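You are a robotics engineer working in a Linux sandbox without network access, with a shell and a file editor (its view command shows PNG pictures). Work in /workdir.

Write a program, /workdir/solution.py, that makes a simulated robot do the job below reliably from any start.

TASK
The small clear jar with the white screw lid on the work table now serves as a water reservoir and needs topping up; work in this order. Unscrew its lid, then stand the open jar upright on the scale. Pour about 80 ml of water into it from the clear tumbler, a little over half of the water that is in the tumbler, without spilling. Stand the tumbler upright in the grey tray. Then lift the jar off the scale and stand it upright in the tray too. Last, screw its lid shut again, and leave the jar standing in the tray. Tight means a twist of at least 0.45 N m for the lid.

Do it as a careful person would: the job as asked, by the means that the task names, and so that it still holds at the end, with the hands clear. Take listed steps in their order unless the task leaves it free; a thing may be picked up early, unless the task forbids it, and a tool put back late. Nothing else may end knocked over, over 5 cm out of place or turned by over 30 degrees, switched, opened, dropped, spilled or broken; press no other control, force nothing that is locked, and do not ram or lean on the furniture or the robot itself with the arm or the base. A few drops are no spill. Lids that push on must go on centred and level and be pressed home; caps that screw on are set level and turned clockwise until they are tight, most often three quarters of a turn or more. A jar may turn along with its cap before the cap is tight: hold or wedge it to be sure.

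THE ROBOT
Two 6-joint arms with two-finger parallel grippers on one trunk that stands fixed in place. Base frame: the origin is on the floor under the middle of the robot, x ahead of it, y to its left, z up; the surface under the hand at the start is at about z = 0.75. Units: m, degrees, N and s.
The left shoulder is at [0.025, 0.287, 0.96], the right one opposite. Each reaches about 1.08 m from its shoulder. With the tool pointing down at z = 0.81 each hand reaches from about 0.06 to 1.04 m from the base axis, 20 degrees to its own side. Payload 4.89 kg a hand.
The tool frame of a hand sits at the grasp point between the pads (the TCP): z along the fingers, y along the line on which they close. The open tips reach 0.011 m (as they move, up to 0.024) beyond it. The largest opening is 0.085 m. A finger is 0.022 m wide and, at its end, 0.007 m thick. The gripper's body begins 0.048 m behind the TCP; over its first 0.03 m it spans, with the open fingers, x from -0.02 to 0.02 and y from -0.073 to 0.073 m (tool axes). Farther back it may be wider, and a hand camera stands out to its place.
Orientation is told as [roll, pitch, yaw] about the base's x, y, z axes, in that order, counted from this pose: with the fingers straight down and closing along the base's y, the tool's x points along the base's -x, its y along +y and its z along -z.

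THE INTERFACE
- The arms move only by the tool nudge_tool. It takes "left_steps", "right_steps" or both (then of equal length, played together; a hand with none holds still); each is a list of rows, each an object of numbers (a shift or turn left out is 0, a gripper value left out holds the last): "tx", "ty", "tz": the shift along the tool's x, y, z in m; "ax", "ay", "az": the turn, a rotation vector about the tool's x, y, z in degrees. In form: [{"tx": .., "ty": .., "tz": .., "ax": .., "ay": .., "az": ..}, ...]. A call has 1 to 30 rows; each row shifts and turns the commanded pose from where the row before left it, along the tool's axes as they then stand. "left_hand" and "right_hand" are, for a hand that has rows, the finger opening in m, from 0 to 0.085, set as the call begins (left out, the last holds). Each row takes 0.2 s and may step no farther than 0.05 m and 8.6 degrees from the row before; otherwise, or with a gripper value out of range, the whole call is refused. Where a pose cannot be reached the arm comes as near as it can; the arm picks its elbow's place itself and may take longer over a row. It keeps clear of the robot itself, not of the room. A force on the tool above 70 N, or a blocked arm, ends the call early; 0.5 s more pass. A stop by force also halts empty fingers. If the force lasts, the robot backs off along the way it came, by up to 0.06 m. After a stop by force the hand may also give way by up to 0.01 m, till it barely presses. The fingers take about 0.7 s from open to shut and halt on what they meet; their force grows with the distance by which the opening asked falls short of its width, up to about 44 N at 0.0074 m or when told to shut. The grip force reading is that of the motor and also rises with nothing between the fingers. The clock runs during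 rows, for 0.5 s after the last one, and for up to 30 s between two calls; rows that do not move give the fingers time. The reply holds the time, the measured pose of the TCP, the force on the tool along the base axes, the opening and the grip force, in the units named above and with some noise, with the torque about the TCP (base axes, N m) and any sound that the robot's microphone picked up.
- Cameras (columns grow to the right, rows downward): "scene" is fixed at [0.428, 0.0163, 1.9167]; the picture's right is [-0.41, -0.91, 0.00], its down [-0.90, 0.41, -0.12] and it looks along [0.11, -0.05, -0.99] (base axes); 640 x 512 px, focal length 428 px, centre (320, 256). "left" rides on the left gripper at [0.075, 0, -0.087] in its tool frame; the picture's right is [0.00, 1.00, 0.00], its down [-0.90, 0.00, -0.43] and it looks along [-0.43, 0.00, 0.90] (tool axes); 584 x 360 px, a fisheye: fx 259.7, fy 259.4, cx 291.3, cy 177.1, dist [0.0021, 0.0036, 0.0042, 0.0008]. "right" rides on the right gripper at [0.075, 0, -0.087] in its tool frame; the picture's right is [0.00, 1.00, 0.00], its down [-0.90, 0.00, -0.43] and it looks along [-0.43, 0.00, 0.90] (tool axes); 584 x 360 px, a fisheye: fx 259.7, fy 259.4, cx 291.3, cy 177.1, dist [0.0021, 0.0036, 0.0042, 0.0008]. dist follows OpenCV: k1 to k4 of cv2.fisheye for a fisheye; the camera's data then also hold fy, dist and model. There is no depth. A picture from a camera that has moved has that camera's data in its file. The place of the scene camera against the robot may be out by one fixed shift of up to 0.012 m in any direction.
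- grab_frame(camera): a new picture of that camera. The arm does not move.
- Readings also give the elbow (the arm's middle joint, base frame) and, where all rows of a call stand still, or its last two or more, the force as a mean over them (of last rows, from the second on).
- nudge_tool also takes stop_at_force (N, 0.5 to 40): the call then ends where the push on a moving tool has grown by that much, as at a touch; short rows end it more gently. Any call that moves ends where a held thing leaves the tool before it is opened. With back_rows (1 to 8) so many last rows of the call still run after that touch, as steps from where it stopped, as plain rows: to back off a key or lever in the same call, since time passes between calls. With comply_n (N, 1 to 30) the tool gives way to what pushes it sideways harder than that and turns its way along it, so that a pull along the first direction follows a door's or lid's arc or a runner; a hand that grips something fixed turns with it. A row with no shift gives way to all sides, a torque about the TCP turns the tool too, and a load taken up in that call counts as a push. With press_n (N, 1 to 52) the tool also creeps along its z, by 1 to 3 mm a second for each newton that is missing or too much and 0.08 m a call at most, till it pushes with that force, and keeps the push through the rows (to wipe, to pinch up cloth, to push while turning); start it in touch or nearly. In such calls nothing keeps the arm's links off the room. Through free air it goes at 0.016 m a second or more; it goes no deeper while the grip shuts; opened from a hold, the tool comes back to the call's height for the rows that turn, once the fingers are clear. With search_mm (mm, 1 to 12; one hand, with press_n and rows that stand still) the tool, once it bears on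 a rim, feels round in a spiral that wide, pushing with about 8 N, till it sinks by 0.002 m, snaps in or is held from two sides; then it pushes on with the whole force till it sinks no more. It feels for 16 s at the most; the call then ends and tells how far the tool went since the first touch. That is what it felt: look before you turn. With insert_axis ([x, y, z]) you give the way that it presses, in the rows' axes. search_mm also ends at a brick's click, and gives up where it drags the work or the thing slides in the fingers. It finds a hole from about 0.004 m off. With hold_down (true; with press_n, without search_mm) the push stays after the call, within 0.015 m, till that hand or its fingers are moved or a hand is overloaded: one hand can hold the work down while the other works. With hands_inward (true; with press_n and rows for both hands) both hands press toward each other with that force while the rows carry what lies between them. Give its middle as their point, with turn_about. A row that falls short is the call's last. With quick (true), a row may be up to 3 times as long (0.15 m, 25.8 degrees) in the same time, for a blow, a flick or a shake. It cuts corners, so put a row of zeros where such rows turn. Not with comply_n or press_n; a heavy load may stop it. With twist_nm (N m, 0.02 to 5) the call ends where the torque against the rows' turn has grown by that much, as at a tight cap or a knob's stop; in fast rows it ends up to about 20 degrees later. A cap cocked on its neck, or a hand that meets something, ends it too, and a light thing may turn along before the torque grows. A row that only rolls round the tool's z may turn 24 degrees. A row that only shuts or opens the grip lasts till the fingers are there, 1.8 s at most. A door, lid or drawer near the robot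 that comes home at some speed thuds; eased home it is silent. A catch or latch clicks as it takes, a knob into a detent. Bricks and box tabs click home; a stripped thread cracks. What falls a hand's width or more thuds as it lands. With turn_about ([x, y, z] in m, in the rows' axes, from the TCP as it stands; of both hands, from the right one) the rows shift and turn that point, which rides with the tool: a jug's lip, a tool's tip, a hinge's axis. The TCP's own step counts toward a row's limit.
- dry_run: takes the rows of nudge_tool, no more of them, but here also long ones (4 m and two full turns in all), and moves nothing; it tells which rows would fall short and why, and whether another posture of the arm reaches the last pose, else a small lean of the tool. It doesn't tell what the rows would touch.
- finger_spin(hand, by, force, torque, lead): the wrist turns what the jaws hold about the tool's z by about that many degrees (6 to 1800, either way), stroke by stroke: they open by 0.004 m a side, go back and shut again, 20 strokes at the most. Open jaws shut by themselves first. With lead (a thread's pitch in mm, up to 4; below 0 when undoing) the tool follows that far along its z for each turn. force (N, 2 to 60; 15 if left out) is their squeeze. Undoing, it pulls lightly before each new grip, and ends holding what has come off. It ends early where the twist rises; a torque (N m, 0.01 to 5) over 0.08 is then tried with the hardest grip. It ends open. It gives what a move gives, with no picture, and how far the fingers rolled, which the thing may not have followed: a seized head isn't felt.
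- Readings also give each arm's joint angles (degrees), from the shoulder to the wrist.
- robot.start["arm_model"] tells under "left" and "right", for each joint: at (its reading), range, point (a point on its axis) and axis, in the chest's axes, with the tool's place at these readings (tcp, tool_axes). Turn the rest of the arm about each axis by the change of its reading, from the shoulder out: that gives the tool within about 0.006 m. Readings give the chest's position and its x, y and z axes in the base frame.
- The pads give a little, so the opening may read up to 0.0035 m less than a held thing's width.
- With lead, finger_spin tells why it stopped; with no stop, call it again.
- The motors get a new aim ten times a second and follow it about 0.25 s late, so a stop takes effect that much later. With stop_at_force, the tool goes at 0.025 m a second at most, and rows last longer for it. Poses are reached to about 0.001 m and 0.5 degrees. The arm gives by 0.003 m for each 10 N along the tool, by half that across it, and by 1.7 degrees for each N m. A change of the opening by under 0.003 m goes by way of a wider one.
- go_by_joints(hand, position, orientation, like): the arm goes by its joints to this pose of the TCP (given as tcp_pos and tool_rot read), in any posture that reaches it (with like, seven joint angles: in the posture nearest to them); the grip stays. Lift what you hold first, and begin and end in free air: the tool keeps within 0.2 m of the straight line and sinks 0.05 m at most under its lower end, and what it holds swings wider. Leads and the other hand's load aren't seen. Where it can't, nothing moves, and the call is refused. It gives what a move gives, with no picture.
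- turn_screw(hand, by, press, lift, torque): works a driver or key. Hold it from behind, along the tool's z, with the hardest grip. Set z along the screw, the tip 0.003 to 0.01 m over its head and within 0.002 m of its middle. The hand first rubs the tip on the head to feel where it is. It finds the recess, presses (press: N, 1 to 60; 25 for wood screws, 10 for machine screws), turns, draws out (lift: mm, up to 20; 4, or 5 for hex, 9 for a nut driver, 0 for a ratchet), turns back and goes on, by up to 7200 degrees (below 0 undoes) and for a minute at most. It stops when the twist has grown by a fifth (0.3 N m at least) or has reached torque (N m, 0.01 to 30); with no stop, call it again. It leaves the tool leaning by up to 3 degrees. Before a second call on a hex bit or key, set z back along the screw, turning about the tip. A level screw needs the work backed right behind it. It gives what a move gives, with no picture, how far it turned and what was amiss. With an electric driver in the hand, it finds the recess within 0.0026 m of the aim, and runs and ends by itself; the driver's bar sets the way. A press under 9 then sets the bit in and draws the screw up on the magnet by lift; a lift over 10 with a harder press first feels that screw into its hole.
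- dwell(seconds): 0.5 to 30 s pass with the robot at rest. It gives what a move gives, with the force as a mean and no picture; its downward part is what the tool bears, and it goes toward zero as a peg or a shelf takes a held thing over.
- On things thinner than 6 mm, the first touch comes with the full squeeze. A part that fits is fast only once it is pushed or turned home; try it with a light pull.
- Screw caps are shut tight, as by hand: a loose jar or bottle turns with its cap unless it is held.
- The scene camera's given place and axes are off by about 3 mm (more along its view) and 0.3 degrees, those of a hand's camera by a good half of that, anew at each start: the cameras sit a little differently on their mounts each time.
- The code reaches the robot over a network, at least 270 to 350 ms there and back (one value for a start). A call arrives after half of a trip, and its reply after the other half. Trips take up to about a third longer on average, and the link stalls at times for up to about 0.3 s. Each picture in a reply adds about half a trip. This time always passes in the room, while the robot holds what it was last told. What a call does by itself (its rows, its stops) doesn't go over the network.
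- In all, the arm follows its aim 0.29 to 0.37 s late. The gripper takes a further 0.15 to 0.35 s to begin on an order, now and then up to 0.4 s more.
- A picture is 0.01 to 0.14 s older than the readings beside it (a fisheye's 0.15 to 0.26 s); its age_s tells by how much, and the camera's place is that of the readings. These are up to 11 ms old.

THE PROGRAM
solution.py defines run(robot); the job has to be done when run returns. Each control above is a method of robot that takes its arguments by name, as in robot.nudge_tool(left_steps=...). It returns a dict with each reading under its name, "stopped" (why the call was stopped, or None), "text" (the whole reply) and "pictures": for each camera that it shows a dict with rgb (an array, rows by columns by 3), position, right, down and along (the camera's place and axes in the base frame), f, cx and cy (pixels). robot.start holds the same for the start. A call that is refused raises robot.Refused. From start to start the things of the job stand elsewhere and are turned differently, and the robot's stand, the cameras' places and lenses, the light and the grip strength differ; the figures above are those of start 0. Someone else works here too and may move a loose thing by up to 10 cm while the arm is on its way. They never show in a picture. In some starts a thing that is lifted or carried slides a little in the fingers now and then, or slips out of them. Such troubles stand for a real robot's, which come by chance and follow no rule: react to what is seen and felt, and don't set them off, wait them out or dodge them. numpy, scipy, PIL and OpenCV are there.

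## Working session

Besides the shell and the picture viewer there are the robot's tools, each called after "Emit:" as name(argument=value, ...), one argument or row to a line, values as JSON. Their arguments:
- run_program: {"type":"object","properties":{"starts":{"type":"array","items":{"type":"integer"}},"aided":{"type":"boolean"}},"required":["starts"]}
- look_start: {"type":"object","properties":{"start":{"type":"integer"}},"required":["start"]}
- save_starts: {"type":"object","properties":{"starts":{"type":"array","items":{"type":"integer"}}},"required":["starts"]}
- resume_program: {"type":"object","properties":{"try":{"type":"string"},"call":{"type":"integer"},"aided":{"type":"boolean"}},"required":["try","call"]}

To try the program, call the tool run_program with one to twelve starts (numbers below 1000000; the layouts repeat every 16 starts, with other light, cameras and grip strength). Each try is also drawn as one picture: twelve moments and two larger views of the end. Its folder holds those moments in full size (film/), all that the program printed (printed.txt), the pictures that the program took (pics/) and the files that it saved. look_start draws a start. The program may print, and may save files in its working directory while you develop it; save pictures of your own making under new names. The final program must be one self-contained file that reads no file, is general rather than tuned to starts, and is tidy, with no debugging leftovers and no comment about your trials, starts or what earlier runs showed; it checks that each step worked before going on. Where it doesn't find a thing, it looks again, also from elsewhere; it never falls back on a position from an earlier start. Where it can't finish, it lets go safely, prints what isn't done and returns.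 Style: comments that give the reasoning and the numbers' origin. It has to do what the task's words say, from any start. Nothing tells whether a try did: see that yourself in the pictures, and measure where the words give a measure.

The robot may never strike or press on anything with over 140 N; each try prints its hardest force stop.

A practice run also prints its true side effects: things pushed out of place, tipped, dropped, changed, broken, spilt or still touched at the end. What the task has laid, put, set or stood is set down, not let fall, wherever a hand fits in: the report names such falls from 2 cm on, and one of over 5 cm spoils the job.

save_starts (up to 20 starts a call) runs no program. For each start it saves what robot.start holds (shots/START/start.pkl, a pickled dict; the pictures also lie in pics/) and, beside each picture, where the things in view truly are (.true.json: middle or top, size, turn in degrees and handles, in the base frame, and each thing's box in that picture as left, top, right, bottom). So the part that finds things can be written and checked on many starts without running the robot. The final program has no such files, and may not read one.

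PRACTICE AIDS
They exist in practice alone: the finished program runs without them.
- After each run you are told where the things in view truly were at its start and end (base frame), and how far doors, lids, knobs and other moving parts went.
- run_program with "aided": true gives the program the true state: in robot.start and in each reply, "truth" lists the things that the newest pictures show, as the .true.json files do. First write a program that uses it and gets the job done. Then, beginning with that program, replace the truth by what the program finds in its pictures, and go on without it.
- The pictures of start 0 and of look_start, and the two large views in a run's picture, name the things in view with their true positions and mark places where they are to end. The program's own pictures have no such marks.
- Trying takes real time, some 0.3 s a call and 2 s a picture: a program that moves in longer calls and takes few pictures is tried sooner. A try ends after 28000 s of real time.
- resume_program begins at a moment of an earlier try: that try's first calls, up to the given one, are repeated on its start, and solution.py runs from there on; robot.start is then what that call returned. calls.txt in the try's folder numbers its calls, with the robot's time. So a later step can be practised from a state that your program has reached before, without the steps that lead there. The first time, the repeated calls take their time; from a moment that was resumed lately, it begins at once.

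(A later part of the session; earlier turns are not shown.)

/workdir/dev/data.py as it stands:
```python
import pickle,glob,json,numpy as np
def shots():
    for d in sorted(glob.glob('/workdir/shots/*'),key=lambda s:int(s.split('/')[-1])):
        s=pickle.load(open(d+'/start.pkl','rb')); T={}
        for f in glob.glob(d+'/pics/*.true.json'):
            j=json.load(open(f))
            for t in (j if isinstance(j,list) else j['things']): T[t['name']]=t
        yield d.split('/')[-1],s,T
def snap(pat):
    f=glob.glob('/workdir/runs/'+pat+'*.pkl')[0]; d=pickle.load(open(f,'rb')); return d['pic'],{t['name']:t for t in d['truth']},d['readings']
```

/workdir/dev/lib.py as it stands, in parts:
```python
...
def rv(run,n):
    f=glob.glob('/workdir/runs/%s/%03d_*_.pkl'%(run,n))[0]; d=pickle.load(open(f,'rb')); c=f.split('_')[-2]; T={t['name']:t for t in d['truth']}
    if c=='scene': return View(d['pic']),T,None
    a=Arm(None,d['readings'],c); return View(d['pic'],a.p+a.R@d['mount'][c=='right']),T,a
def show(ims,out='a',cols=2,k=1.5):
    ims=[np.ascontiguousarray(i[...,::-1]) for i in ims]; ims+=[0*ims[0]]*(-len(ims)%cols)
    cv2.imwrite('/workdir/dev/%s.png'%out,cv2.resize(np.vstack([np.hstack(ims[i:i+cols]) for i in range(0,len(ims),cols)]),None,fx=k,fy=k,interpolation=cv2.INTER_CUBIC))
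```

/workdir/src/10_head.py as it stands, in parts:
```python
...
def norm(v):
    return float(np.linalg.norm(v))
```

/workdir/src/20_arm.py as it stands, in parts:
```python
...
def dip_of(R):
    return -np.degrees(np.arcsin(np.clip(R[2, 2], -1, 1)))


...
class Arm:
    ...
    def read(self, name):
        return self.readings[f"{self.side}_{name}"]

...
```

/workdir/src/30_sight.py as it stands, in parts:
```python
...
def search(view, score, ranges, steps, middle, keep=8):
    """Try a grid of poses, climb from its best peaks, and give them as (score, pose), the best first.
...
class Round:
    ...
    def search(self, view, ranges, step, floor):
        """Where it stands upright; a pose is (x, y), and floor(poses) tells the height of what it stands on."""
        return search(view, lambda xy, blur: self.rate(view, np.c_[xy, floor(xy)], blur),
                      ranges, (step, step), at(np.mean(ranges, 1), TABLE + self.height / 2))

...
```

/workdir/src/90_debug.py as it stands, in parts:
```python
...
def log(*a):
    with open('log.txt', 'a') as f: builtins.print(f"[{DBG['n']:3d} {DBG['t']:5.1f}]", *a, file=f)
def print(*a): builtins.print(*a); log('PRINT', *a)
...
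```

View /workdir/runs/041_start72003/film.png

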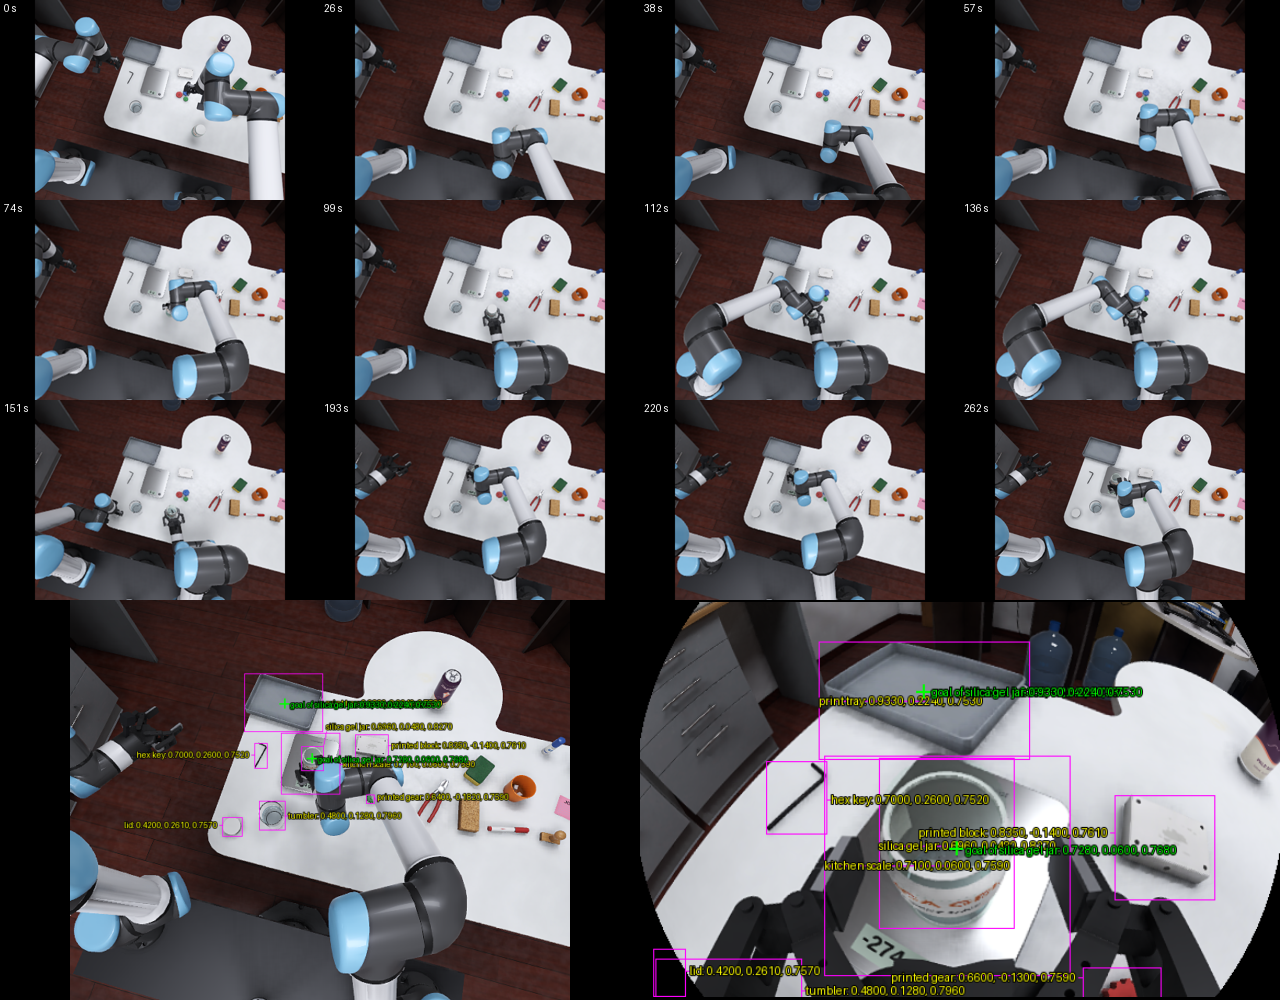

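```bash
cd /workdir/dev; cat lib.py | head -60; ls ../runs/041_start72003 ../runs/041_start72003/pics | head -90 | tr '\n' ' '
```

```text
import sys,glob
for f in sorted(glob.glob('/workdir/src/[1-5]*.py')): exec(compile(open(f).read(),f,'exec'))
from data import *
np.set_printoptions(precision=4,suppress=True,linewidth=160)
MOUNT0=dict(left=np.array([.0747,.0025,-.0858]),right=np.array([.0750,-.0005,-.0864]))
def view0(pat):
    pic,T,r=snap(pat); side='left' if '_left_' in glob.glob('/workdir/runs/'+pat+'*.pkl')[0] else 'right'
    a=Arm(None,r,side); return View(pic,a.p+a.R@MOUNT0[side]),T,a
def foot(T,n): return np.array(T[n]['centre'][:2]+[T[n]['foot_top_z'][0]])
J='silica gel jar'
def rv(run,n):
    f=glob.glob('/workdir/runs/%s/%03d_*_.pkl'%(run,n))[0]; d=pickle.load(open(f,'rb')); c=f.split('_')[-2]; T={t['name']:t for t in d['truth']}
    if c=='scene': return View(d['pic']),T,None
    a=Arm(None,d['readings'],c); return View(d['pic'],a.p+a.R@d['mount'][c=='right']),T,a
def show(ims,out='a',cols=2,k=1.5):
    ims=[np.ascontiguousarray(i[...,::-1]) for i in ims]; ims+=[0*ims[0]]*(-len(ims)%cols)
    cv2.imwrite('/workdir/dev/%s.png'%out,cv2.resize(np.vstack([np.hstack(ims[i:i+cols]) for i in range(0,len(ims),cols)]),None,fx=k,fy=k,interpolation=cv2.INTER_CUBIC))
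../runs/041_start72003: 005_right_.pkl 007_right_.pkl 009_right_.pkl 011_scene_.pkl 015_right_.pkl 023_right_.pkl 027_right_.pkl 029_right_.pkl 031_right_.pkl 033_right_.pkl 035_right_.pkl 048_scene_.pkl 054_left_.pkl 060_right_.pkl 068_right_.pkl 075_right_.pkl 082_right_.pkl 089_right_.pkl calls.txt film film.png log.txt pics printed.txt solution.py state_000.json state_054.json  ../runs/041_start72003/pics: 000_left.json 000_left.png 000_right.json 000_right.png 000_scene.json 000_scene.png 007_right.json 007_right.png 010_right.json 010_right.png 013_right.json 013_right.png 015_scene.json 015_scene.png 021_right.json 021_right.png 032_right.json 032_right.png 037_right.json 037_right.png 039_right.json 039_right.png 042_right.json 042_right.png 044_right.json 044_right.png 047_right.json 047_right.png 065_scene.json 065_scene.png 072_left.json 072_left.png 080_right.json 080_right.png 089_right.json 089_right.png 098_right.json 098_right.png 106_right.json 106_right.png 114_right.json 114_right.png 
```

```bash
cd /workdir/dev; cat > z1.py <<'E'
from lib import *
ims=[]
for n in (35,60,68,89):
    v,T,a=rv('041_start72003',n); ims.append(v.picture['rgb'].copy()); print(n,a.p,dip_of(a.R),a.width)
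show(ims)
E
python z1.py; sed -n '7,79p' ../runs/041_start72003/log.txt | grep -v PIC | cut -c1-200
```

```text
35 [ 0.5108 -0.106   0.8283] 0.7810356167542948 0.0718
60 [ 0.6043 -0.0283  0.8668] 0.597807097993332 0.0723
68 [0.7333 0.0612 0.8686] 27.899815179491426 0.0654
89 [0.7353 0.0617 0.8702] 28.200000000000003 0.0654
[  0   0.0] ===== open_jar
[  1  13.6]   L 8  p [0.521, 0.4701, 1.1202] w 0.0853 F [-0.6, -0.9, -0.8] Tz 0.02  
[  2  16.8]   R 10  p [0.5198, -0.4695, 1.1194] w 0.0852 F [0.5, -0.5, -0.3] Tz 0.0  
[  3  20.4]   R 0  p [0.6198, -0.45, 1.0499] w 0.0852 F [-0.1, 1.4, 0.5] Tz -0.01  
[  3  20.4] choose_grip ('jar', 50, -204) cpu 0.9
[  4  25.5]   R 15  p [0.3659, -0.2683, 0.9379] w 0.0852 F [-1.4, -0.3, 0.0] Tz 0.02  
[  5  25.5] sight ('jar', True, [0.4348, -0.3003, 0.75], [(0.36, [0.4348, -0.3003]), (0.36, [0.435, -0.3003])]) cpu 0.7
[  6  29.0]   R 5  p [0.3659, -0.2695, 0.8535] w 0.0852 F [0.4, 0.8, 0.1] Tz -0.03  
[  7  29.0] sight ('jar', True, [0.4344, -0.2997, 0.75], [(0.51, [0.4344, -0.2997]), (0.51, [0.4344, -0.2997])]) cpu 0.7
[  8  33.1]   R 8  p [0.4291, -0.2985, 0.8373] w 0.0852 F [0.2, 0.7, -0.1] Tz 0.01  
[  9  33.1] sight ('jar', True, [0.4344, -0.3002, 0.75], [(0.25, [0.4344, -0.3002]), (0.24, [0.4343, -0.3002])]) cpu 0.9
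[ 10  37.3]   R 1 {'right_hand': 0.0} p [0.4291, -0.2989, 0.8376] w 0.0717 F [1.3, 0.0, 3.8] Tz -0.02  
[ 11  37.3] check_scene ([[0.9319, 0.2234, -4.725], [0.7104, 0.0581, 0.075]], [(0.35, [0.48, 0.1219]), (0.35, [0.4799, 0.1224])]) cpu 1.2
[ 12  43.3]   R 5  p [0.4298, -0.2977, 0.8747] w 0.0717 F [-0.4, -0.4, -2.3] Tz 0.0  
[ 13  45.2] dwell {'left_contact_force': [0.3, 1.0, 1.0], 'left_mean force': [-0.19, 0.17, -0.21], 'right_contact_force': [0.3, -0.1, -1.5], 'right_mean force': [0.03, 0.12, -1.8]}
[ 14  50.9]   R 15 {'stop_at_force': 0.5} p [0.4903, -0.2082, 0.8749] w 0.0729 F [-0.4, -0.7, 0.2] Tz 0.01 STOP stopped in row 8 (right hand): the force on the tool changed by as muc 
[ 15  50.9] search_held (0.17, 'foot', [0.5204, -0.2096, 0.7441], 'shift', [0.0249, -0.0014, -0.0432], 'lean', [-14.7, 0.8]) cpu 0.8
[ 16  54.7]   R 6  p [0.4899, -0.2086, 0.9249] w 0.0613 F [-0.1, -0.8, -2.6] Tz -0.02  
[ 17  56.4]   R 3  p [0.49, -0.2082, 0.9268] w 0.0613 F [0.1, 0.0, -1.5] Tz 0.0  
[ 18  58.3] dwell {'left_contact_force': [-0.5, 0.3, -0.4], 'left_mean force': [0.0, -0.07, -0.04], 'right_contact_force': [0.4, 0.3, -1.8], 'right_mean force': [-0.08, -0.09, -1.74]}
[ 19  65.0]   R 13 {'stop_at_force': 0.5} p [0.5441, -0.0979, 0.9214] w 0.0613 F [0.7, -0.4, -2.5] Tz 0.0  
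[ 20  67.0] dwell {'left_contact_force': [-0.1, -0.1, 0.1], 'left_mean force': [-0.28, 0.16, 0.41], 'right_contact_force': [-0.2, 0.4, -1.3], 'right_mean force': [0.29, 0.12, -1.87]}
[ 21  70.2]   R 11 {'stop_at_force': 5} p [0.5435, -0.0978, 0.8899] w 0.0613 F [1.0, 0.4, -1.9] Tz -0.01  
[ 22  73.7]   R 22 {'stop_at_force': 3.0} p [0.5426, -0.0985, 0.8777] w 0.0613 F [-0.3, -0.9, -0.1] Tz -0.02 STOP stopped in row 13 (right hand): the force on the tool changed by as mu 
[ 23  73.7] search_held (0.31, 'foot', [0.5483, -0.0968, 0.7528], 'shift', [0.0097, 0.0038, 0.0093], 'lean', [-1.3, -0.2]) cpu 0.4
[ 24  76.5]   R 1 {'right_hand': 0.085} p [0.5426, -0.0985, 0.8777] w 0.0851 F [0.2, 0.0, 0.2] Tz -0.01  
[ 25  78.9]   R 7  p [0.4777, -0.1237, 0.8937] w 0.0851 F [0.4, -0.3, 0.6] Tz 0.02  
[ 25  78.9] choose_grip ('jar', 1, -183) cpu 0.4
[ 26  82.9]   R 12  p [0.4697, -0.0934, 0.9278] w 0.0851 F [0.5, -0.1, 1.5] Tz -0.01  
[ 27  82.9] sight ('jar', True, [0.5151, -0.1029, 0.75], [(0.08, [0.5583, -0.1011]), (0.3, [0.5151, -0.1029])]) cpu 0.9
[ 27  82.9] choose_grip ('jar', 1, -156) cpu 0.3
[ 28  87.0]   R 6  p [0.4462, -0.1334, 0.9285] w 0.0851 F [0.3, -0.3, 0.0] Tz 0.0  
[ 29  87.0] sight ('jar', True, [0.515, -0.102, 0.75], [(0.38, [0.5151, -0.1019]), (0.38, [0.515, -0.102])]) cpu 0.7
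[ 30  90.5]   R 5  p [0.4454, -0.1318, 0.8428] w 0.0851 F [0.8, 0.2, 0.2] Tz -0.01  
[ 31  90.5] sight ('jar', True, [0.5153, -0.102, 0.75], [(0.39, [0.5153, -0.102]), (0.39, [0.5154, -0.102])]) cpu 0.7
[ 32  94.8]   R 8  p [0.5102, -0.1057, 0.8282] w 0.0851 F [-0.2, 0.5, -0.1] Tz -0.02  
[ 33  94.8] sight ('jar', True, [0.5146, -0.1027, 0.75], [(0.3, [0.5146, -0.1027]), (0.3, [0.5146, -0.1027])]) cpu 0.7
[ 34  98.4]   R 1 {'right_hand': 0.0} p [0.5108, -0.106, 0.8283] w 0.0718 F [0.1, -1.1, 0.5] Tz 0.0  
[ 35  98.4] lid_on_jar ([0.5155, -0.1035, 0.856], 'jar', [0.5153, -0.1043, 0.75]) cpu 0.7
[ 35  98.4] planned_strokes (0, -115, 60) cpu 0.5
[ 36 105.4]   L 21  p [0.5153, -0.1042, 0.9078] w 0.0853 F [-0.3, 0.5, -0.4] Tz 0.04  
[ 37 107.5]   L 5  p [0.5156, -0.1031, 0.8765] w 0.0853 F [-0.1, -1.4, -0.9] Tz -0.01  
[ 38 109.0]   L 2  p [0.5159, -0.1039, 0.8773] w 0.0853 F [-0.1, 0.6, -0.1] Tz -0.02  
[ 39 111.5]   L 1 {'left_hand': 0.0} p [0.5154, -0.1041, 0.8782] w 0.061 F [0.8, -0.8, -0.5] Tz -0.02  
[ 40 114.1]   L 8  p [0.5158, -0.1036, 0.8784] w 0.061 F [-1.0, -0.7, 0.6] Tz -0.61  
[ 41 119.5]   L 22  p [0.5155, -0.1033, 0.8801] w 0.061 F [1.4, -0.9, -0.7] Tz -0.04  
[ 42 121.6]   L 1 {'left_hand': 0.073} p [0.5155, -0.1033, 0.8801] w 0.0726 F [0.4, -0.9, 0.2] Tz 0.0  
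[ 43 127.2]   L 23  p [0.5146, -0.1034, 0.8795] w 0.0726 F [0.1, 0.1, -0.3] Tz 0.03  
[ 44 129.7]   L 1 {'left_hand': 0.0} p [0.515, -0.1032, 0.8804] w 0.061 F [2.7, 0.8, 2.4] Tz -0.04  
[ 45 135.4]   L 23  p [0.5139, -0.1043, 0.8824] w 0.061 F [3.0, -1.1, 0.0] Tz 0.0  
[ 46 137.6]   L 6 {'stop_at_force': 7} p [0.5134, -0.1039, 0.8906] w 0.061 F [-0.2, 0.3, -0.1] Tz 0.0  
[ 47 139.7]   L 5  p [0.5137, -0.1051, 0.9118] w 0.061 F [-0.3, -0.1, -0.6] Tz 0.04  
[ 48 139.7] check_scene ([[0.9319, 0.2234, -4.725], [0.7104, 0.0581, 0.075]], [(0.34, [0.4804, 0.122]), (0.34, [0.4803, 0.1218])]) cpu 1.0
[ 49 147.4]   L 22  p [0.4195, 0.2602, 0.811] w 0.061 F [0.2, 1.1, -0.8] Tz -0.01  
[ 50 150.7]   L 11 {'stop_at_force': 5} p [0.4202, 0.2603, 0.7784] w 0.061 F [-0.4, 0.4, 0.3] Tz 0.01  
[ 51 153.3]   L 22 {'stop_at_force': 3.0} p [0.419, 0.261, 0.7723] w 0.061 F [0.3, -0.9, 1.2] Tz 0.03 STOP stopped in row 8 (left hand): the force on the tool changed by as much 
[ 52 154.9]   L 1 {'left_hand': 0.085} p [0.4191, 0.2609, 0.7723] w 0.0852 F [0.2, 0.9, -0.5] Tz 0.01  
[ 53 157.6]   L 8  p [0.4195, 0.2617, 0.851] w 0.0852 F [0.7, 0.2, 0.6] Tz -0.03  
[ 54 157.6] sight ('lid', True, [0.4186, 0.2607, 0.75], [(0.42, [0.4186, 0.2607]), (0.42, [0.4187, 0.2608])]) cpu 0.5
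[ 54 157.6] ===== jar_to_scale
```

View /workdir/dev/a.png

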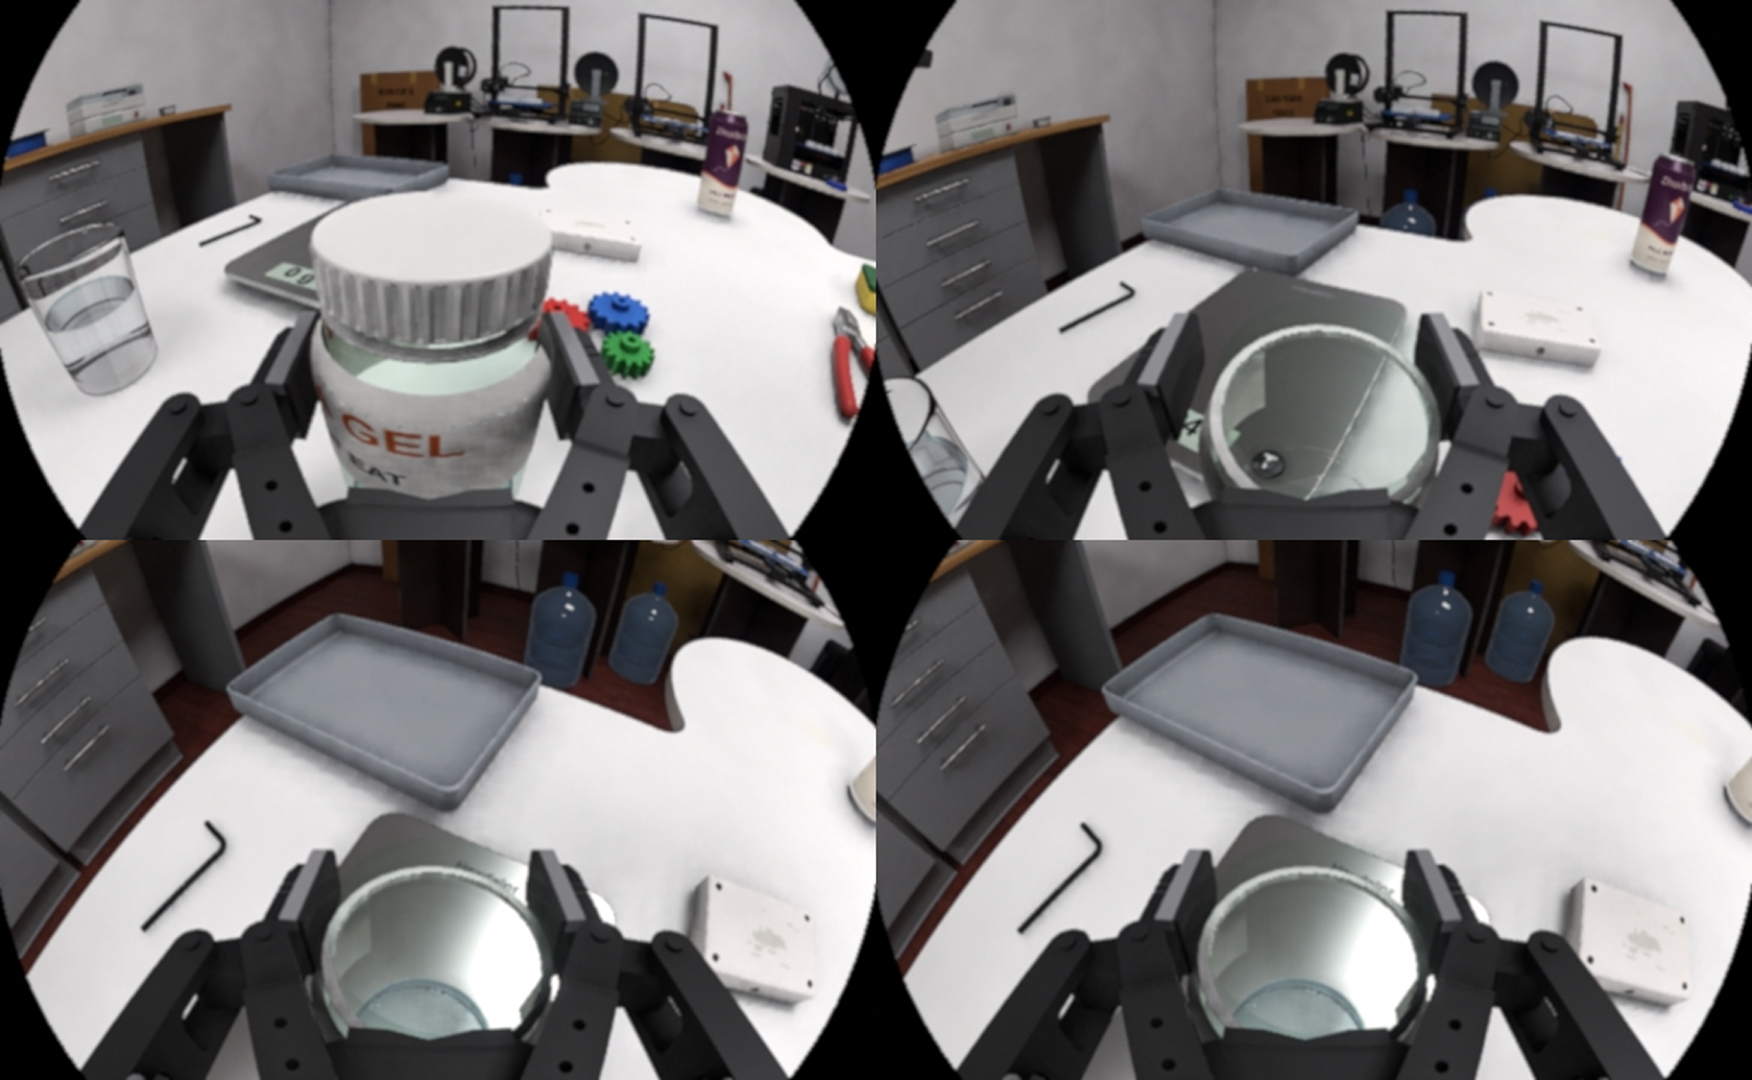

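```bash
cd /workdir/dev; ls ../runs/041_start72003/film; cat ../runs/041_start72003/calls.txt | sed -n '74,118p' | cut -c1-160; cat data.py | head -40
```

```text
00_0s.png
01_26s.png
02_38s.png
03_57s.png
04_74s.png
05_99s.png
06_112s.png
07_136s.png
08_151s.png
09_193s.png
10_220s.png
11_262s.png
74 220.2 s nudge_tool
75 220.6 s grab_frame
76 223.5 s nudge_tool
77 225.4 s dwell
78 227.7 s nudge_tool
79 229.5 s dwell
80 231.8 s nudge_tool
81 237.2 s nudge_tool
82 237.7 s grab_frame
83 240.5 s nudge_tool
84 242.5 s dwell
85 244.7 s nudge_tool
86 246.6 s dwell
87 248.8 s nudge_tool
88 254.3 s nudge_tool
89 254.6 s grab_frame
90 257.3 s nudge_tool
91 259.0 s nudge_tool
92 261.5 s nudge_tool
import pickle,glob,json,numpy as np
def shots():
    for d in sorted(glob.glob('/workdir/shots/*'),key=lambda s:int(s.split('/')[-1])):
        s=pickle.load(open(d+'/start.pkl','rb')); T={}
        for f in glob.glob(d+'/pics/*.true.json'):
            j=json.load(open(f))
            for t in (j if isinstance(j,list) else j['things']): T[t['name']]=t
        yield d.split('/')[-1],s,T
def snap(pat):
    f=glob.glob('/workdir/runs/'+pat+'*.pkl')[0]; d=pickle.load(open(f,'rb')); return d['pic'],{t['name']:t for t in d['truth']},d['readings']
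```

```bash
cd /workdir/dev; cat > z2.py <<'E'
from lib import *
f=cv2.imread('/workdir/runs/041_start72003/film.png')[...,::-1]; print(f.shape)
a=cv2.resize(f[880:1000,800:995],(584,360),interpolation=cv2.INTER_CUBIC)
v,T,arm=rv('041_start72003',60); b=cv2.resize(v.picture['rgb'][230:360,130:341],(584,360),interpolation=cv2.INTER_CUBIC)
v,T,arm=rv('041_start72003',35); c=cv2.resize(v.picture['rgb'][130:230,130:292],(584,360),interpolation=cv2.INTER_CUBIC)
v,T,arm=rv('041_start72003',15); d=v.picture['rgb']
show([a,b,c,d])
E
python z2.py; grep -h "weigh" ../runs/041_*/log.txt | head -40
```

```text
(1000, 1280, 3)
[ 83 235.9] weigh 184 cpu 0.7
[ 88 247.8] weigh 268 cpu 0.4
[ 71 214.2] weigh 184 cpu 0.7
[ 76 226.2] weigh 265 cpu 0.4
[ 83 228.9] weigh 184 cpu 0.6
[ 89 241.8] weigh 263 cpu 0.4
[ 69 203.5] weigh 184 cpu 0.7
[ 74 215.0] weigh 263 cpu 0.4
[ 61 182.1] weigh 184 cpu 0.7
[ 66 193.8] weigh 269 cpu 0.4
[ 83 241.7] weigh 184 cpu 0.8
[ 88 253.9] weigh 246 cpu 0.4
[ 90 258.1] weigh 265 cpu 0.4
[ 75 227.0] weigh 184 cpu 0.7
[ 81 240.3] weigh 263 cpu 0.4
[ 61 182.7] weigh 184 cpu 0.7
[ 66 194.6] weigh 264 cpu 0.4
[ 76 217.5] weigh 184 cpu 0.7
[ 81 229.2] weigh 264 cpu 0.4
[ 59 186.7] weigh 184 cpu 0.7
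[ 64 199.0] weigh 263 cpu 0.4
[ 73 217.9] weigh 184 cpu 0.7
[ 78 229.8] weigh 264 cpu 0.4
```

View /workdir/dev/a.png

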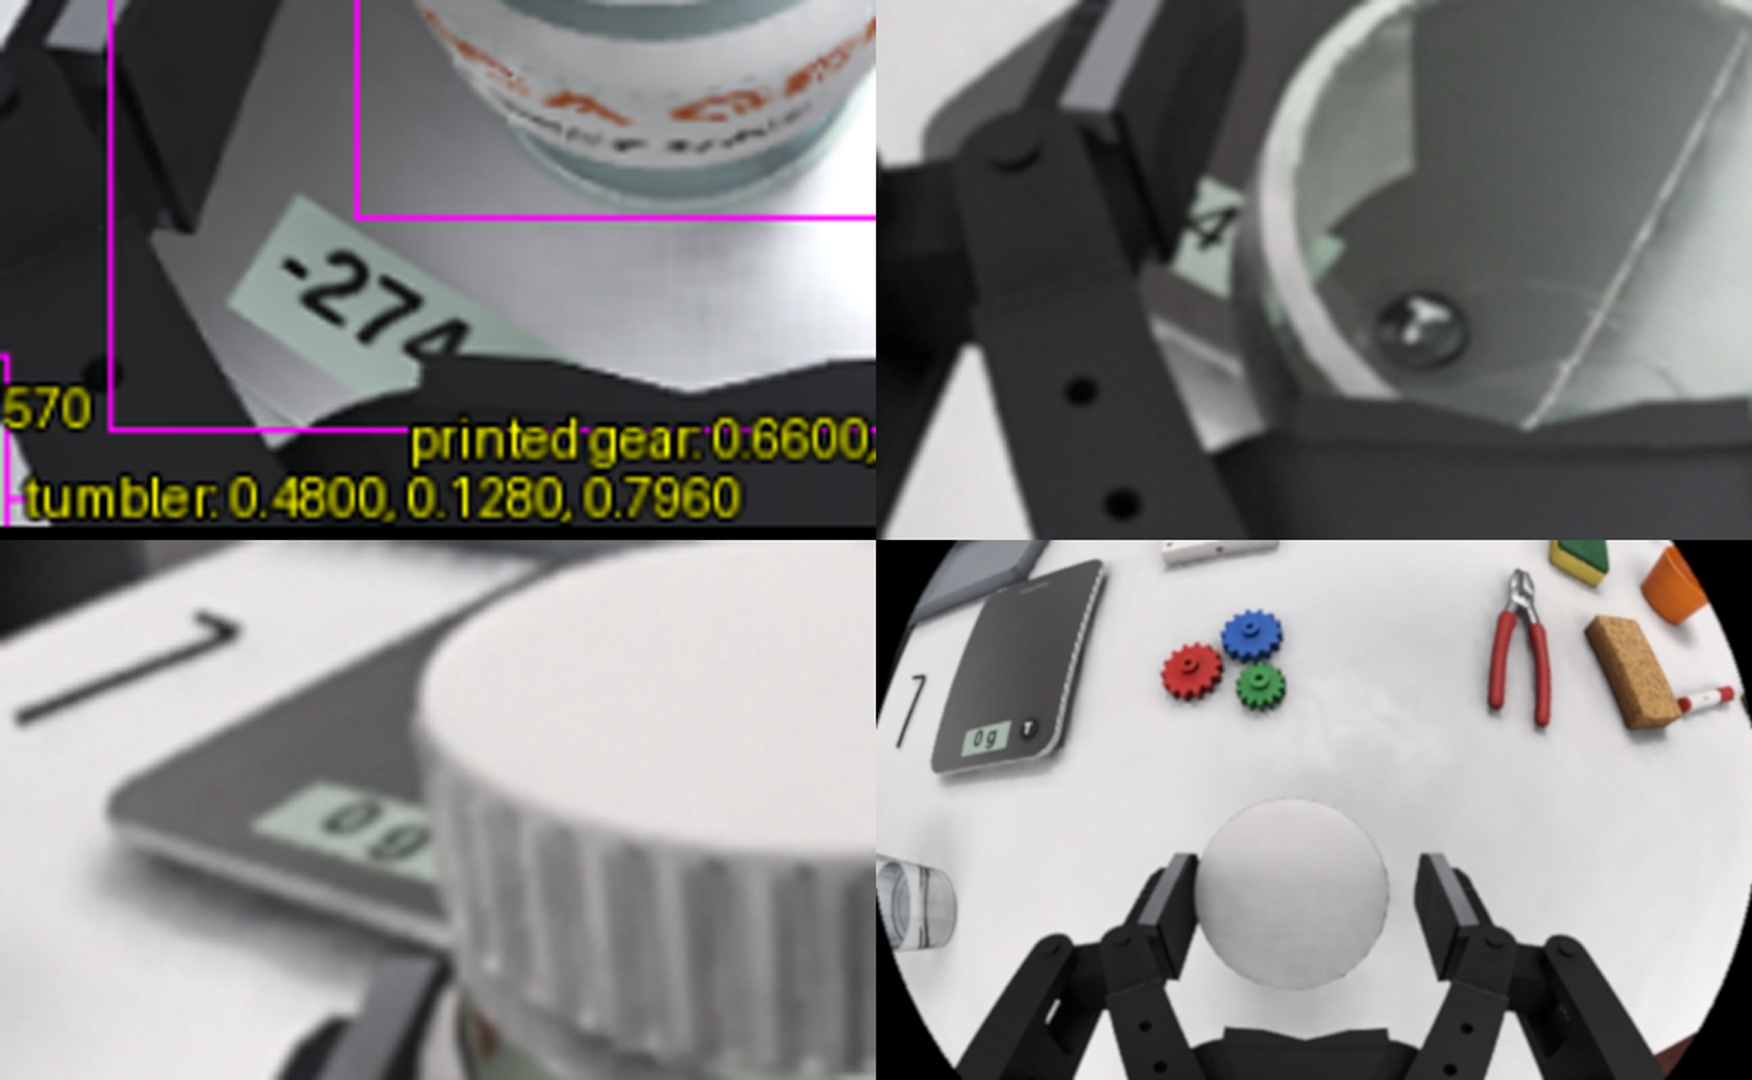

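```bash
cd /workdir; python - <<'E'
import re,glob,numpy as np
for f in sorted(glob.glob('runs/*/log.txt')):
    L=open(f).read().splitlines(); step=''
    for i,l in enumerate(L):
        if '=====' in l: step=l.split()[-1]
        m=re.search(r"search_held \(([\d.]+), 'foot', (\[.*?\]), 'shift', (\[.*?\]), 'lean', (\[.*?\])",l)
        if m:
            s=np.array(eval(m[3])); le=np.array(eval(m[4]))
            if np.linalg.norm(s)>0.005 or np.linalg.norm(le)>4: print(f.split('/')[1],l[:11],step,m[1],m[2],m[3],m[4])
E
```

```text
020_start4 [ 53 149.4] pour 0.43 [0.5664, 0.0019, 0.7622] [0.0005, -0.0004, -0.0258] [-0.0, 0.3]
020_start4 [ 84 238.1] pour 0.29 [0.5211, -0.0205, 0.7451] [0.012, -0.0062, -0.0425] [-7.1, 3.9]
020_start4 [100 266.9] pour 0.32 [0.5184, -0.0196, 0.7514] [0.0092, -0.0052, -0.0366] [-6.5, 3.5]
020_start4 [152 398.3] jar_to_tray 0.28 [0.7411, 0.0161, 0.7626] [0.0135, 0.006, -0.0307] [-4.5, -1.9]
021_start15 [ 81 256.8] tumbler_to_tray 0.25 [0.963, 0.2537, 0.7536] [0.003, -0.0001, 0.0135] [1.0, 0.1]
021_start15 [102 313.3] jar_to_tray 0.31 [0.9566, 0.1462, 0.7525] [0.0001, 0.0001, -0.0059] [0.1, -0.2]
021_start3 [129 345.9] shut_jar 0.45 [0.9, 0.1959, 0.9048] [0.0004, 0.0008, 0.013] [-0.9, -1.0]
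021_start8 [ 39 113.9] jar_to_scale 0.27 [0.5011, -0.0769, 0.7492] [0.013, 0.0083, -0.0392] [0.5, 0.4]
025_start3842 [ 48 138.9] open_jar 0.42 [0.4793, 0.2004, 0.749] [-0.0005, 0.0003, -0.0077] [-1.1, 0.3]
025_start3842 [ 60 173.5] jar_to_scale 0.41 [0.7251, 0.0102, 0.7675] [-0.0029, -0.0012, -0.0074] [0.9, 0.2]
025_start7452 [ 56 170.7] jar_to_scale 0.41 [0.7224, 0.0621, 0.7676] [-0.0052, -0.0027, -0.0074] [1.7, 0.9]
025_start9695 [ 41 123.3] jar_to_scale 0.32 [0.4432, -0.2646, 0.7495] [0.0037, -0.0006, -0.0391] [-1.2, -0.0]
025_start9695 [105 300.7] jar_to_tray 0.39 [0.7733, 0.0604, 0.7681] [-0.0025, -0.0011, -0.0197] [0.5, 0.2]
025_start9695 [119 329.3] jar_to_tray 0.42 [0.7782, 0.0613, 0.768] [0.0028, 0.0012, -0.0216] [0.1, 0.1]
029_start20000 [ 69 200.3] pour 0.27 [0.4132, 0.073, 0.7445] [0.0174, -0.0048, -0.0433] [-8.6, 2.4]
029_start53051 [ 84 234.9] pour 0.31 [0.7182, 0.1962, 0.7873] [0.0043, -0.003, -0.0008] [-1.9, 1.5]
032_start20005 [169 459.1] shut_jar 0.44 [0.4848, 0.2045, 0.7466] [0.013, -0.0023, -0.0034] [-0.4, 0.1]
034_start20005 [190 524.3] shut_jar 0.34 [0.4795, 0.1998, 0.7493] [0.0003, -0.0, -0.0078] [-0.6, 0.0]
034_start20005 [211 569.1] shut_jar 0.42 [0.9078, 0.1449, 0.8868] [0.0005, 0.0009, -0.0071] [-0.5, -0.7]
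035_start20004 [157 421.0] shut_jar 0.42 [0.4803, 0.2001, 0.7483] [0.001, -0.0001, -0.006] [-0.7, -0.2]
037_start61003 [ 18  59.6] open_jar 0.21 [0.5341, -0.1024, 0.7528] [-0.0067, -0.0027, -0.0315] [7.6, 3.1]
037_start61003 [ 55 156.4] jar_to_scale 0.27 [0.5362, -0.0998, 0.7525] [-0.0112, -0.0024, -0.0357] [3.1, 0.6]
037_start61004 [112 327.4] jar_to_tray 0.43 [0.9044, 0.1443, 0.7505] [-0.0009, -0.0008, -0.0148] [-0.3, 0.0]
037_start61004 [157 412.0] shut_jar 0.4 [0.9037, 0.1468, 0.7509] [0.0056, 0.0033, -0.003] [-0.3, -0.4]
037_start61006 [ 60 177.4] pour 0.33 [0.7214, 0.2482, 0.7881] [0.005, -0.0035, 0.0001] [-2.7, 2.0]
037_start61007 [ 64 207.9] pour 0.32 [0.7673, 0.1956, 0.7866] [0.0055, -0.0039, -0.0008] [-2.9, 2.4]
037_start61007 [ 78 252.7] tumbler_to_tray 0.23 [0.9679, 0.2529, 0.7543] [0.0015, -0.0001, 0.005] [0.4, 0.0]
037_start61009 [ 58 157.6] jar_to_scale 0.28 [0.5426, -0.0996, 0.7464] [0.0008, -0.0001, -0.0419] [0.7, -0.0]
037_start61009 [145 390.8] shut_jar 0.48 [0.9066, 0.1972, 0.8874] [0.0004, 0.0006, -0.0062] [-0.2, -0.4]
037_start61010 [ 84 233.6] pour 0.36 [0.7218, 0.1502, 0.7899] [0.0051, -0.0036, 0.0004] [-2.8, 1.6]
040_start61004 [ 89 253.5] tumbler_to_tray 0.28 [0.8287, 0.2208, 0.7726] [0.0107, -0.0038, -0.0148] [-5.0, 1.8]
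040_start61004 [115 321.7] jar_to_tray 0.36 [0.7279, 0.0599, 0.767] [0.002, 0.001, -0.0217] [-0.5, -0.2]
041_start72000 [ 65 186.6] pour 0.38 [0.4244, 0.0708, 0.7485] [0.0121, -0.0036, -0.0405] [-3.0, 0.8]
041_start72003 [ 15  50.9] open_jar 0.17 [0.5204, -0.2096, 0.7441] [0.0249, -0.0014, -0.0432] [-14.7, 0.8]
041_start72003 [ 23  73.7] open_jar 0.31 [0.5483, -0.0968, 0.7528] [0.0097, 0.0038, 0.0093] [-1.3, -0.2]
041_start72003 [ 60 176.5] jar_to_scale 0.27 [0.6504, -0.0066, 0.7569] [0.0415, 0.0196, -0.0317] [-24.0, -11.4]
041_start72004 [ 34 106.5] jar_to_scale 0.29 [0.5374, -0.2453, 0.7488] [-0.0015, 0.0004, -0.0397] [0.7, -0.1]
041_start72005 [ 28  86.6] open_jar 0.37 [0.4783, 0.201, 0.7486] [-0.0015, 0.0003, -0.0055] [0.0, -0.1]
041_start72005 [ 37 118.4] jar_to_scale 0.3 [0.6915, 0.0215, 0.7844] [0.002, 0.0031, -0.0035] [-1.2, -2.1]
041_start72006 [ 36 116.9] open_jar 0.4 [0.4822, 0.2002, 0.7495] [0.0002, -0.0, -0.0071] [-3.0, 0.4]
041_start72006 [ 64 195.4] pour 0.35 [0.5666, 0.0925, 0.7568] [0.0013, -0.0006, -0.0318] [-1.2, 0.5]
041_start72008 [ 63 182.7] pour 0.3 [0.7216, 0.2492, 0.7872] [0.0047, -0.0033, -0.0007] [-2.5, 1.9]
```

```bash
cd /workdir; sed -n '/===== pour/,/===== tumbler_to/p' runs/041_start72006/log.txt | grep -v PIC | cut -c1-190; grep -c "'stop_at_force': 0.5.*STOP" runs/041*/log.txt
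```

```text
[ 50 157.7] ===== pour
[ 51 163.7]   R 17  p [0.6228, -0.4495, 1.0505] w 0.0854 F [-0.2, 0.1, 0.0] Tz 0.01  
[ 51 163.7] choose_grip ('tumbler', 16, -192) cpu 0.5
[ 52 168.7]   L 17  p [0.3718, 0.0391, 0.9011] w 0.0853 F [0.0, 0.4, -0.4] Tz -0.02  
[ 53 168.7] sight ('tumbler', True, [0.4438, 0.0222, 0.75], [(0.43, [0.4438, 0.022]), (0.43, [0.4438, 0.0222])]) cpu 0.6
[ 54 172.1]   L 5  p [0.3701, 0.0371, 0.8168] w 0.0853 F [-0.7, -0.8, -0.8] Tz -0.02  
[ 55 172.1] sight ('tumbler', True, [0.4445, 0.0217, 0.75], [(0.33, [0.4445, 0.0217]), (0.33, [0.4444, 0.0217])]) cpu 0.7
[ 56 176.4]   L 9  p [0.4433, 0.022, 0.8025] w 0.0853 F [0.0, 0.1, -0.4] Tz 0.0  
[ 57 176.4] sight ('tumbler', True, [0.4438, 0.0215, 0.75], [(0.32, [0.4438, 0.0215]), (0.32, [0.4438, 0.0216])]) cpu 0.7
[ 58 179.4]   L 2  p [0.4417, 0.0226, 0.8024] w 0.0853 F [-0.1, 0.1, -1.0] Tz 0.02  
[ 59 181.6]   L 1 {'left_hand': 0.0} p [0.4412, 0.0223, 0.8023] w 0.076 F [-0.4, -0.6, -0.7] Tz -0.04  
[ 60 181.6] check_scene ([[0.9321, 0.1816, 0.15], [0.7111, 0.063, 0.0]], [(0.41, [0.7292, 0.0668]), (0.41, [0.7292, 0.067]), (0.5, [0.4823, 0.2061]), (0.5, [0.4823, 0.206])]) cpu 1.6
[ 61 186.6]   L 5  p [0.4411, 0.0222, 0.8405] w 0.0777 F [-0.3, 0.2, -4.0] Tz -0.01  
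[ 62 188.4] dwell {'left_contact_force': [0.0, 0.6, -4.5], 'left_mean force': [0.03, 0.28, -3.95], 'right_contact_force': [0.0, -0.4, -0.3], 'right_mean force': [-0.08, 0.21, 0.07]}
[ 63 195.4]   L 20 {'stop_at_force': 0.5} p [0.5628, 0.0939, 0.8409] w 0.0777 F [-0.5, -0.5, -3.5] Tz 0.02 STOP stopped in row 10 (left hand): the force on the tool changed by as muc 
[ 64 195.4] search_held (0.35, 'foot', [0.5666, 0.0925, 0.7568], 'shift', [0.0013, -0.0006, -0.0318], 'lean', [-1.2, 0.5]) cpu 0.8
[ 64 195.4] PRINT The tumbler has slipped or shifted; taking it again.
[ 65 198.9]   L 6 {'stop_at_force': 3.0} p [0.5617, 0.0937, 0.8348] w 0.0777 F [0.2, -0.2, -4.4] Tz 0.0 STOP stopped in row 5 (left hand): the force on the tool changed by as much 
[ 66 200.5]   L 1 {'left_hand': 0.085} p [0.5617, 0.0937, 0.835] w 0.0855 F [-0.6, -0.4, -0.5] Tz 0.01  
[ 67 203.0]   L 7  p [0.4958, 0.1188, 0.8503] w 0.0855 F [-0.1, -0.6, -0.2] Tz 0.02  
[ 68 204.6]   R 3  p [0.6196, -0.4503, 1.0502] w 0.0854 F [-0.7, 0.7, -0.2] Tz -0.03  
[ 68 204.6] choose_grip ('tumbler', 16, -189) cpu 0.4
[ 69 207.0]   L 4  p [0.4926, 0.1048, 0.901] w 0.0855 F [-0.4, 0.4, -0.1] Tz 0.01  
[ 70 207.0] sight ('tumbler', True, [0.5648, 0.0948, 0.75], [(0.4, [0.5648, 0.0948]), (0.4, [0.5648, 0.0947])]) cpu 0.7
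[ 71 210.4]   L 5  p [0.494, 0.107, 0.8175] w 0.0855 F [-0.4, 0.6, -0.5] Tz -0.02  
[ 72 210.4] sight ('tumbler', True, [0.5655, 0.0941, 0.75], [(0.37, [0.5655, 0.0941]), (0.37, [0.5653, 0.0941])]) cpu 0.7
[ 73 214.4]   L 8  p [0.5628, 0.0953, 0.8008] w 0.0855 F [-1.0, 0.2, -0.3] Tz 0.03  
[ 74 214.4] sight ('tumbler', True, [0.565, 0.0942, 0.75], [(0.33, [0.565, 0.0942]), (0.33, [0.5649, 0.0942])]) cpu 0.8
[ 75 217.3]   L 2  p [0.5622, 0.094, 0.8027] w 0.0855 F [-0.5, -0.3, 0.1] Tz -0.02  
[ 76 219.5]   L 1 {'left_hand': 0.0} p [0.5621, 0.0943, 0.8026] w 0.0764 F [0.6, -0.2, 0.6] Tz -0.03  
[ 77 219.5] check_scene ([[0.9321, 0.1816, 0.15], [0.7111, 0.063, 0.0]], [(0.39, [0.7298, 0.0669]), (0.39, [0.7293, 0.0668]), (0.13, [0.4792, 0.2102]), (0.26, [0.5578, 0.1034])]) cpu 1.2
[ 78 223.3]   L 5  p [0.5627, 0.0937, 0.841] w 0.0764 F [0.0, -0.1, -3.6] Tz 0.0  
[ 79 225.2] dwell {'left_contact_force': [-0.2, -0.4, -4.9], 'left_mean force': [-0.08, -0.05, -4.32], 'right_contact_force': [-0.4, 0.4, -0.6], 'right_mean force': [0.01, 0.0, 0.07]}
[ 80 234.2]   L 13 {'stop_at_force': 0.5} p [0.713, 0.2028, 0.8406] w 0.0764 F [0.1, -0.5, -5.6] Tz 0.01  
[ 81 236.2] dwell {'left_contact_force': [0.0, 0.1, -4.1], 'left_mean force': [0.03, -0.17, -4.19], 'right_contact_force': [-0.3, 0.4, -0.3], 'right_mean force': [0.08, 0.13, -0.02]}
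[ 82 241.7]   R 21  p [0.5975, 0.032, 0.8148] w 0.0854 F [0.4, 0.7, 0.1] Tz 0.04  
[ 83 241.7] weigh 184 cpu 0.8
[ 84 241.7] sight ('jar', True, [0.7302, 0.0623, 0.768], [(0.43, [0.7302, 0.0623]), (0.43, [0.7302, 0.0623])]) cpu 0.6
[ 85 241.7] search_held (0.35, 'foot', [0.7152, 0.2011, 0.7885], 'shift', [-0.0002, 0.0001, 0.0004], 'lean', [-0.3, 0.3]) cpu 0.7
[ 86 250.3]   L 18  p [0.7243, 0.1218, 0.9144] w 0.0764 F [-0.1, -0.3, -3.6] Tz -0.01  
[ 87 253.9]   L 13  p [0.7228, 0.1231, 0.9165] w 0.0764 F [0.5, 0.2, -3.8] Tz -0.02  
[ 88 253.9] weigh 246 cpu 0.4
[ 89 258.1]   L 11  p [0.724, 0.1223, 0.9148] w 0.0764 F [0.1, 0.3, -3.0] Tz 0.0  
[ 90 258.1] weigh 265 cpu 0.4
[ 90 258.1] PRINT Poured 81 ml of 80.
[ 91 264.4]   L 21  p [0.7157, 0.2023, 0.8405] w 0.0764 F [0.0, -0.6, -3.0] Tz 0.0  
[ 91 264.4] ===== tumbler_to_tray
runs/041_start72000/log.txt:1
runs/041_start72001/log.txt:0
runs/041_start72002/log.txt:2
runs/041_start72003/log.txt:2
runs/041_start72004/log.txt:1
runs/041_start72005/log.txt:2
runs/041_start72006/log.txt:1
runs/041_start72007/log.txt:0
runs/041_start72008/log.txt:1
runs/041_start72009/log.txt:0
runs/041_start72010/log.txt:0
runs/041_start72011/log.txt:0
```

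```bash
cd /workdir; for s in 72002 72005 72008; do echo == $s; grep -A4 "'stop_at_force': 0.5.*STOP" runs/041_start$s/log.txt | grep -v PIC | cut -c1-170; done; cd dev; cat > z3.py <<'E'
from lib import *
ims=[]
for r,n in (('041_start72006',57),('041_start72006',74),('041_start72006',88),('041_start72001',76)):
    v,T,a=rv(r,n); ims.append(v.picture['rgb'].copy())
show(ims)
E
python z3.py
```

```text
== 72002
[ 53 153.1]   R 15 {'stop_at_force': 0.5} p [0.5445, -0.0922, 0.8657] w 0.0695 F [-0.3, 0.0, -1.6] Tz -0.01 STOP stopped in row 3 (right hand): the force on the tool chan
[ 54 153.1] search_held (0.36, 'foot', [0.5514, -0.0919, 0.7859], 'shift', [0.001, 0.0, -0.0016], 'lean', [-0.9, -0.0]) cpu 0.8
[ 55 155.9]   R 3  p [0.5441, -0.0915, 0.8736] w 0.0695 F [1.4, 0.2, -1.9] Tz 0.02  
[ 56 157.8] dwell {'left_contact_force': [0.5, 1.3, -0.4], 'left_mean force': [-0.01, 0.06, -0.16], 'right_contact_force': [1.0, -0.1, -2.1], 'right_mean force': [-0.1, -
[ 57 160.9]   R 14 {'stop_at_force': 0.5} p [0.5826, -0.0635, 0.8741] w 0.0695 F [-0.2, 0.2, -3.4] Tz 0.02 STOP stopped in row 5 (right hand): the force on the tool chang
[ 58 160.9] search_held (0.35, 'foot', [0.5884, -0.0627, 0.7909], 'shift', [0.0008, 0.0001, -0.0035], 'lean', [-0.3, -0.1]) cpu 0.6
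[ 59 163.6]   R 3  p [0.5819, -0.0626, 0.8806] w 0.0695 F [0.7, 0.4, -1.9] Tz 0.0  
[ 60 165.4] dwell {'left_contact_force': [0.0, -0.5, -0.1], 'left_mean force': [0.09, -0.04, -0.01], 'right_contact_force': [-0.3, -0.8, -2.6], 'right_mean force': [-0.01
== 72005
[ 36 118.4]   R 27 {'stop_at_force': 0.5} p [0.6868, 0.0141, 0.8665] w 0.0692 F [0.2, -0.7, -0.9] Tz -0.03 STOP stopped in row 21 (right hand): the force on the tool chan
[ 37 118.4] search_held (0.3, 'foot', [0.6915, 0.0215, 0.7844], 'shift', [0.002, 0.0031, -0.0035], 'lean', [-1.2, -2.1]) cpu 0.9
[ 38 121.5]   R 3  p [0.6867, 0.0141, 0.8765] w 0.0692 F [1.1, -0.1, -1.7] Tz -0.03  
[ 39 123.4] dwell {'left_contact_force': [-0.3, 0.1, 1.0], 'left_mean force': [0.24, 0.17, 0.1], 'right_contact_force': [0.4, 0.5, -1.5], 'right_mean force': [0.17, 0.1, 
--
[ 92 270.9]   R 13 {'stop_at_force': 0.5} p [0.7567, 0.0797, 0.8654] w 0.0693 F [0.1, -0.7, -2.6] Tz 0.03 STOP stopped in row 4 (right hand): the force on the tool change
[ 93 270.9] search_held (0.39, 'foot', [0.7613, 0.0823, 0.783], 'shift', [0.0002, 0.0001, -0.004], 'lean', [-0.0, -0.0]) cpu 0.8
[ 94 273.9]   R 3  p [0.7564, 0.0796, 0.8768] w 0.0693 F [0.1, -0.2, -3.2] Tz 0.02  
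[ 95 275.8] dwell {'left_contact_force': [0.2, -0.9, -1.5], 'left_mean force': [0.0, -0.22, 0.03], 'right_contact_force': [0.8, -0.3, -2.8], 'right_mean force': [-0.19, -
== 72008
[ 35 110.8]   R 18 {'stop_at_force': 0.5} p [0.5462, -0.0354, 0.8649] w 0.0693 F [-0.7, -0.9, -1.7] Tz -0.01 STOP stopped in row 6 (right hand): the force on the tool cha
[ 36 110.8] search_held (0.4, 'foot', [0.5522, -0.0319, 0.7835], 'shift', [0.0016, 0.001, -0.0034], 'lean', [-0.7, -0.4]) cpu 0.8
[ 37 113.8]   R 3  p [0.5462, -0.0356, 0.8759] w 0.0693 F [-0.4, -0.3, -1.9] Tz -0.01  
[ 38 115.7] dwell {'left_contact_force': [0.3, -0.5, -0.2], 'left_mean force': [0.05, 0.15, -0.17], 'right_contact_force': [-0.2, 0.2, -1.8], 'right_mean force': [0.3, -0
```

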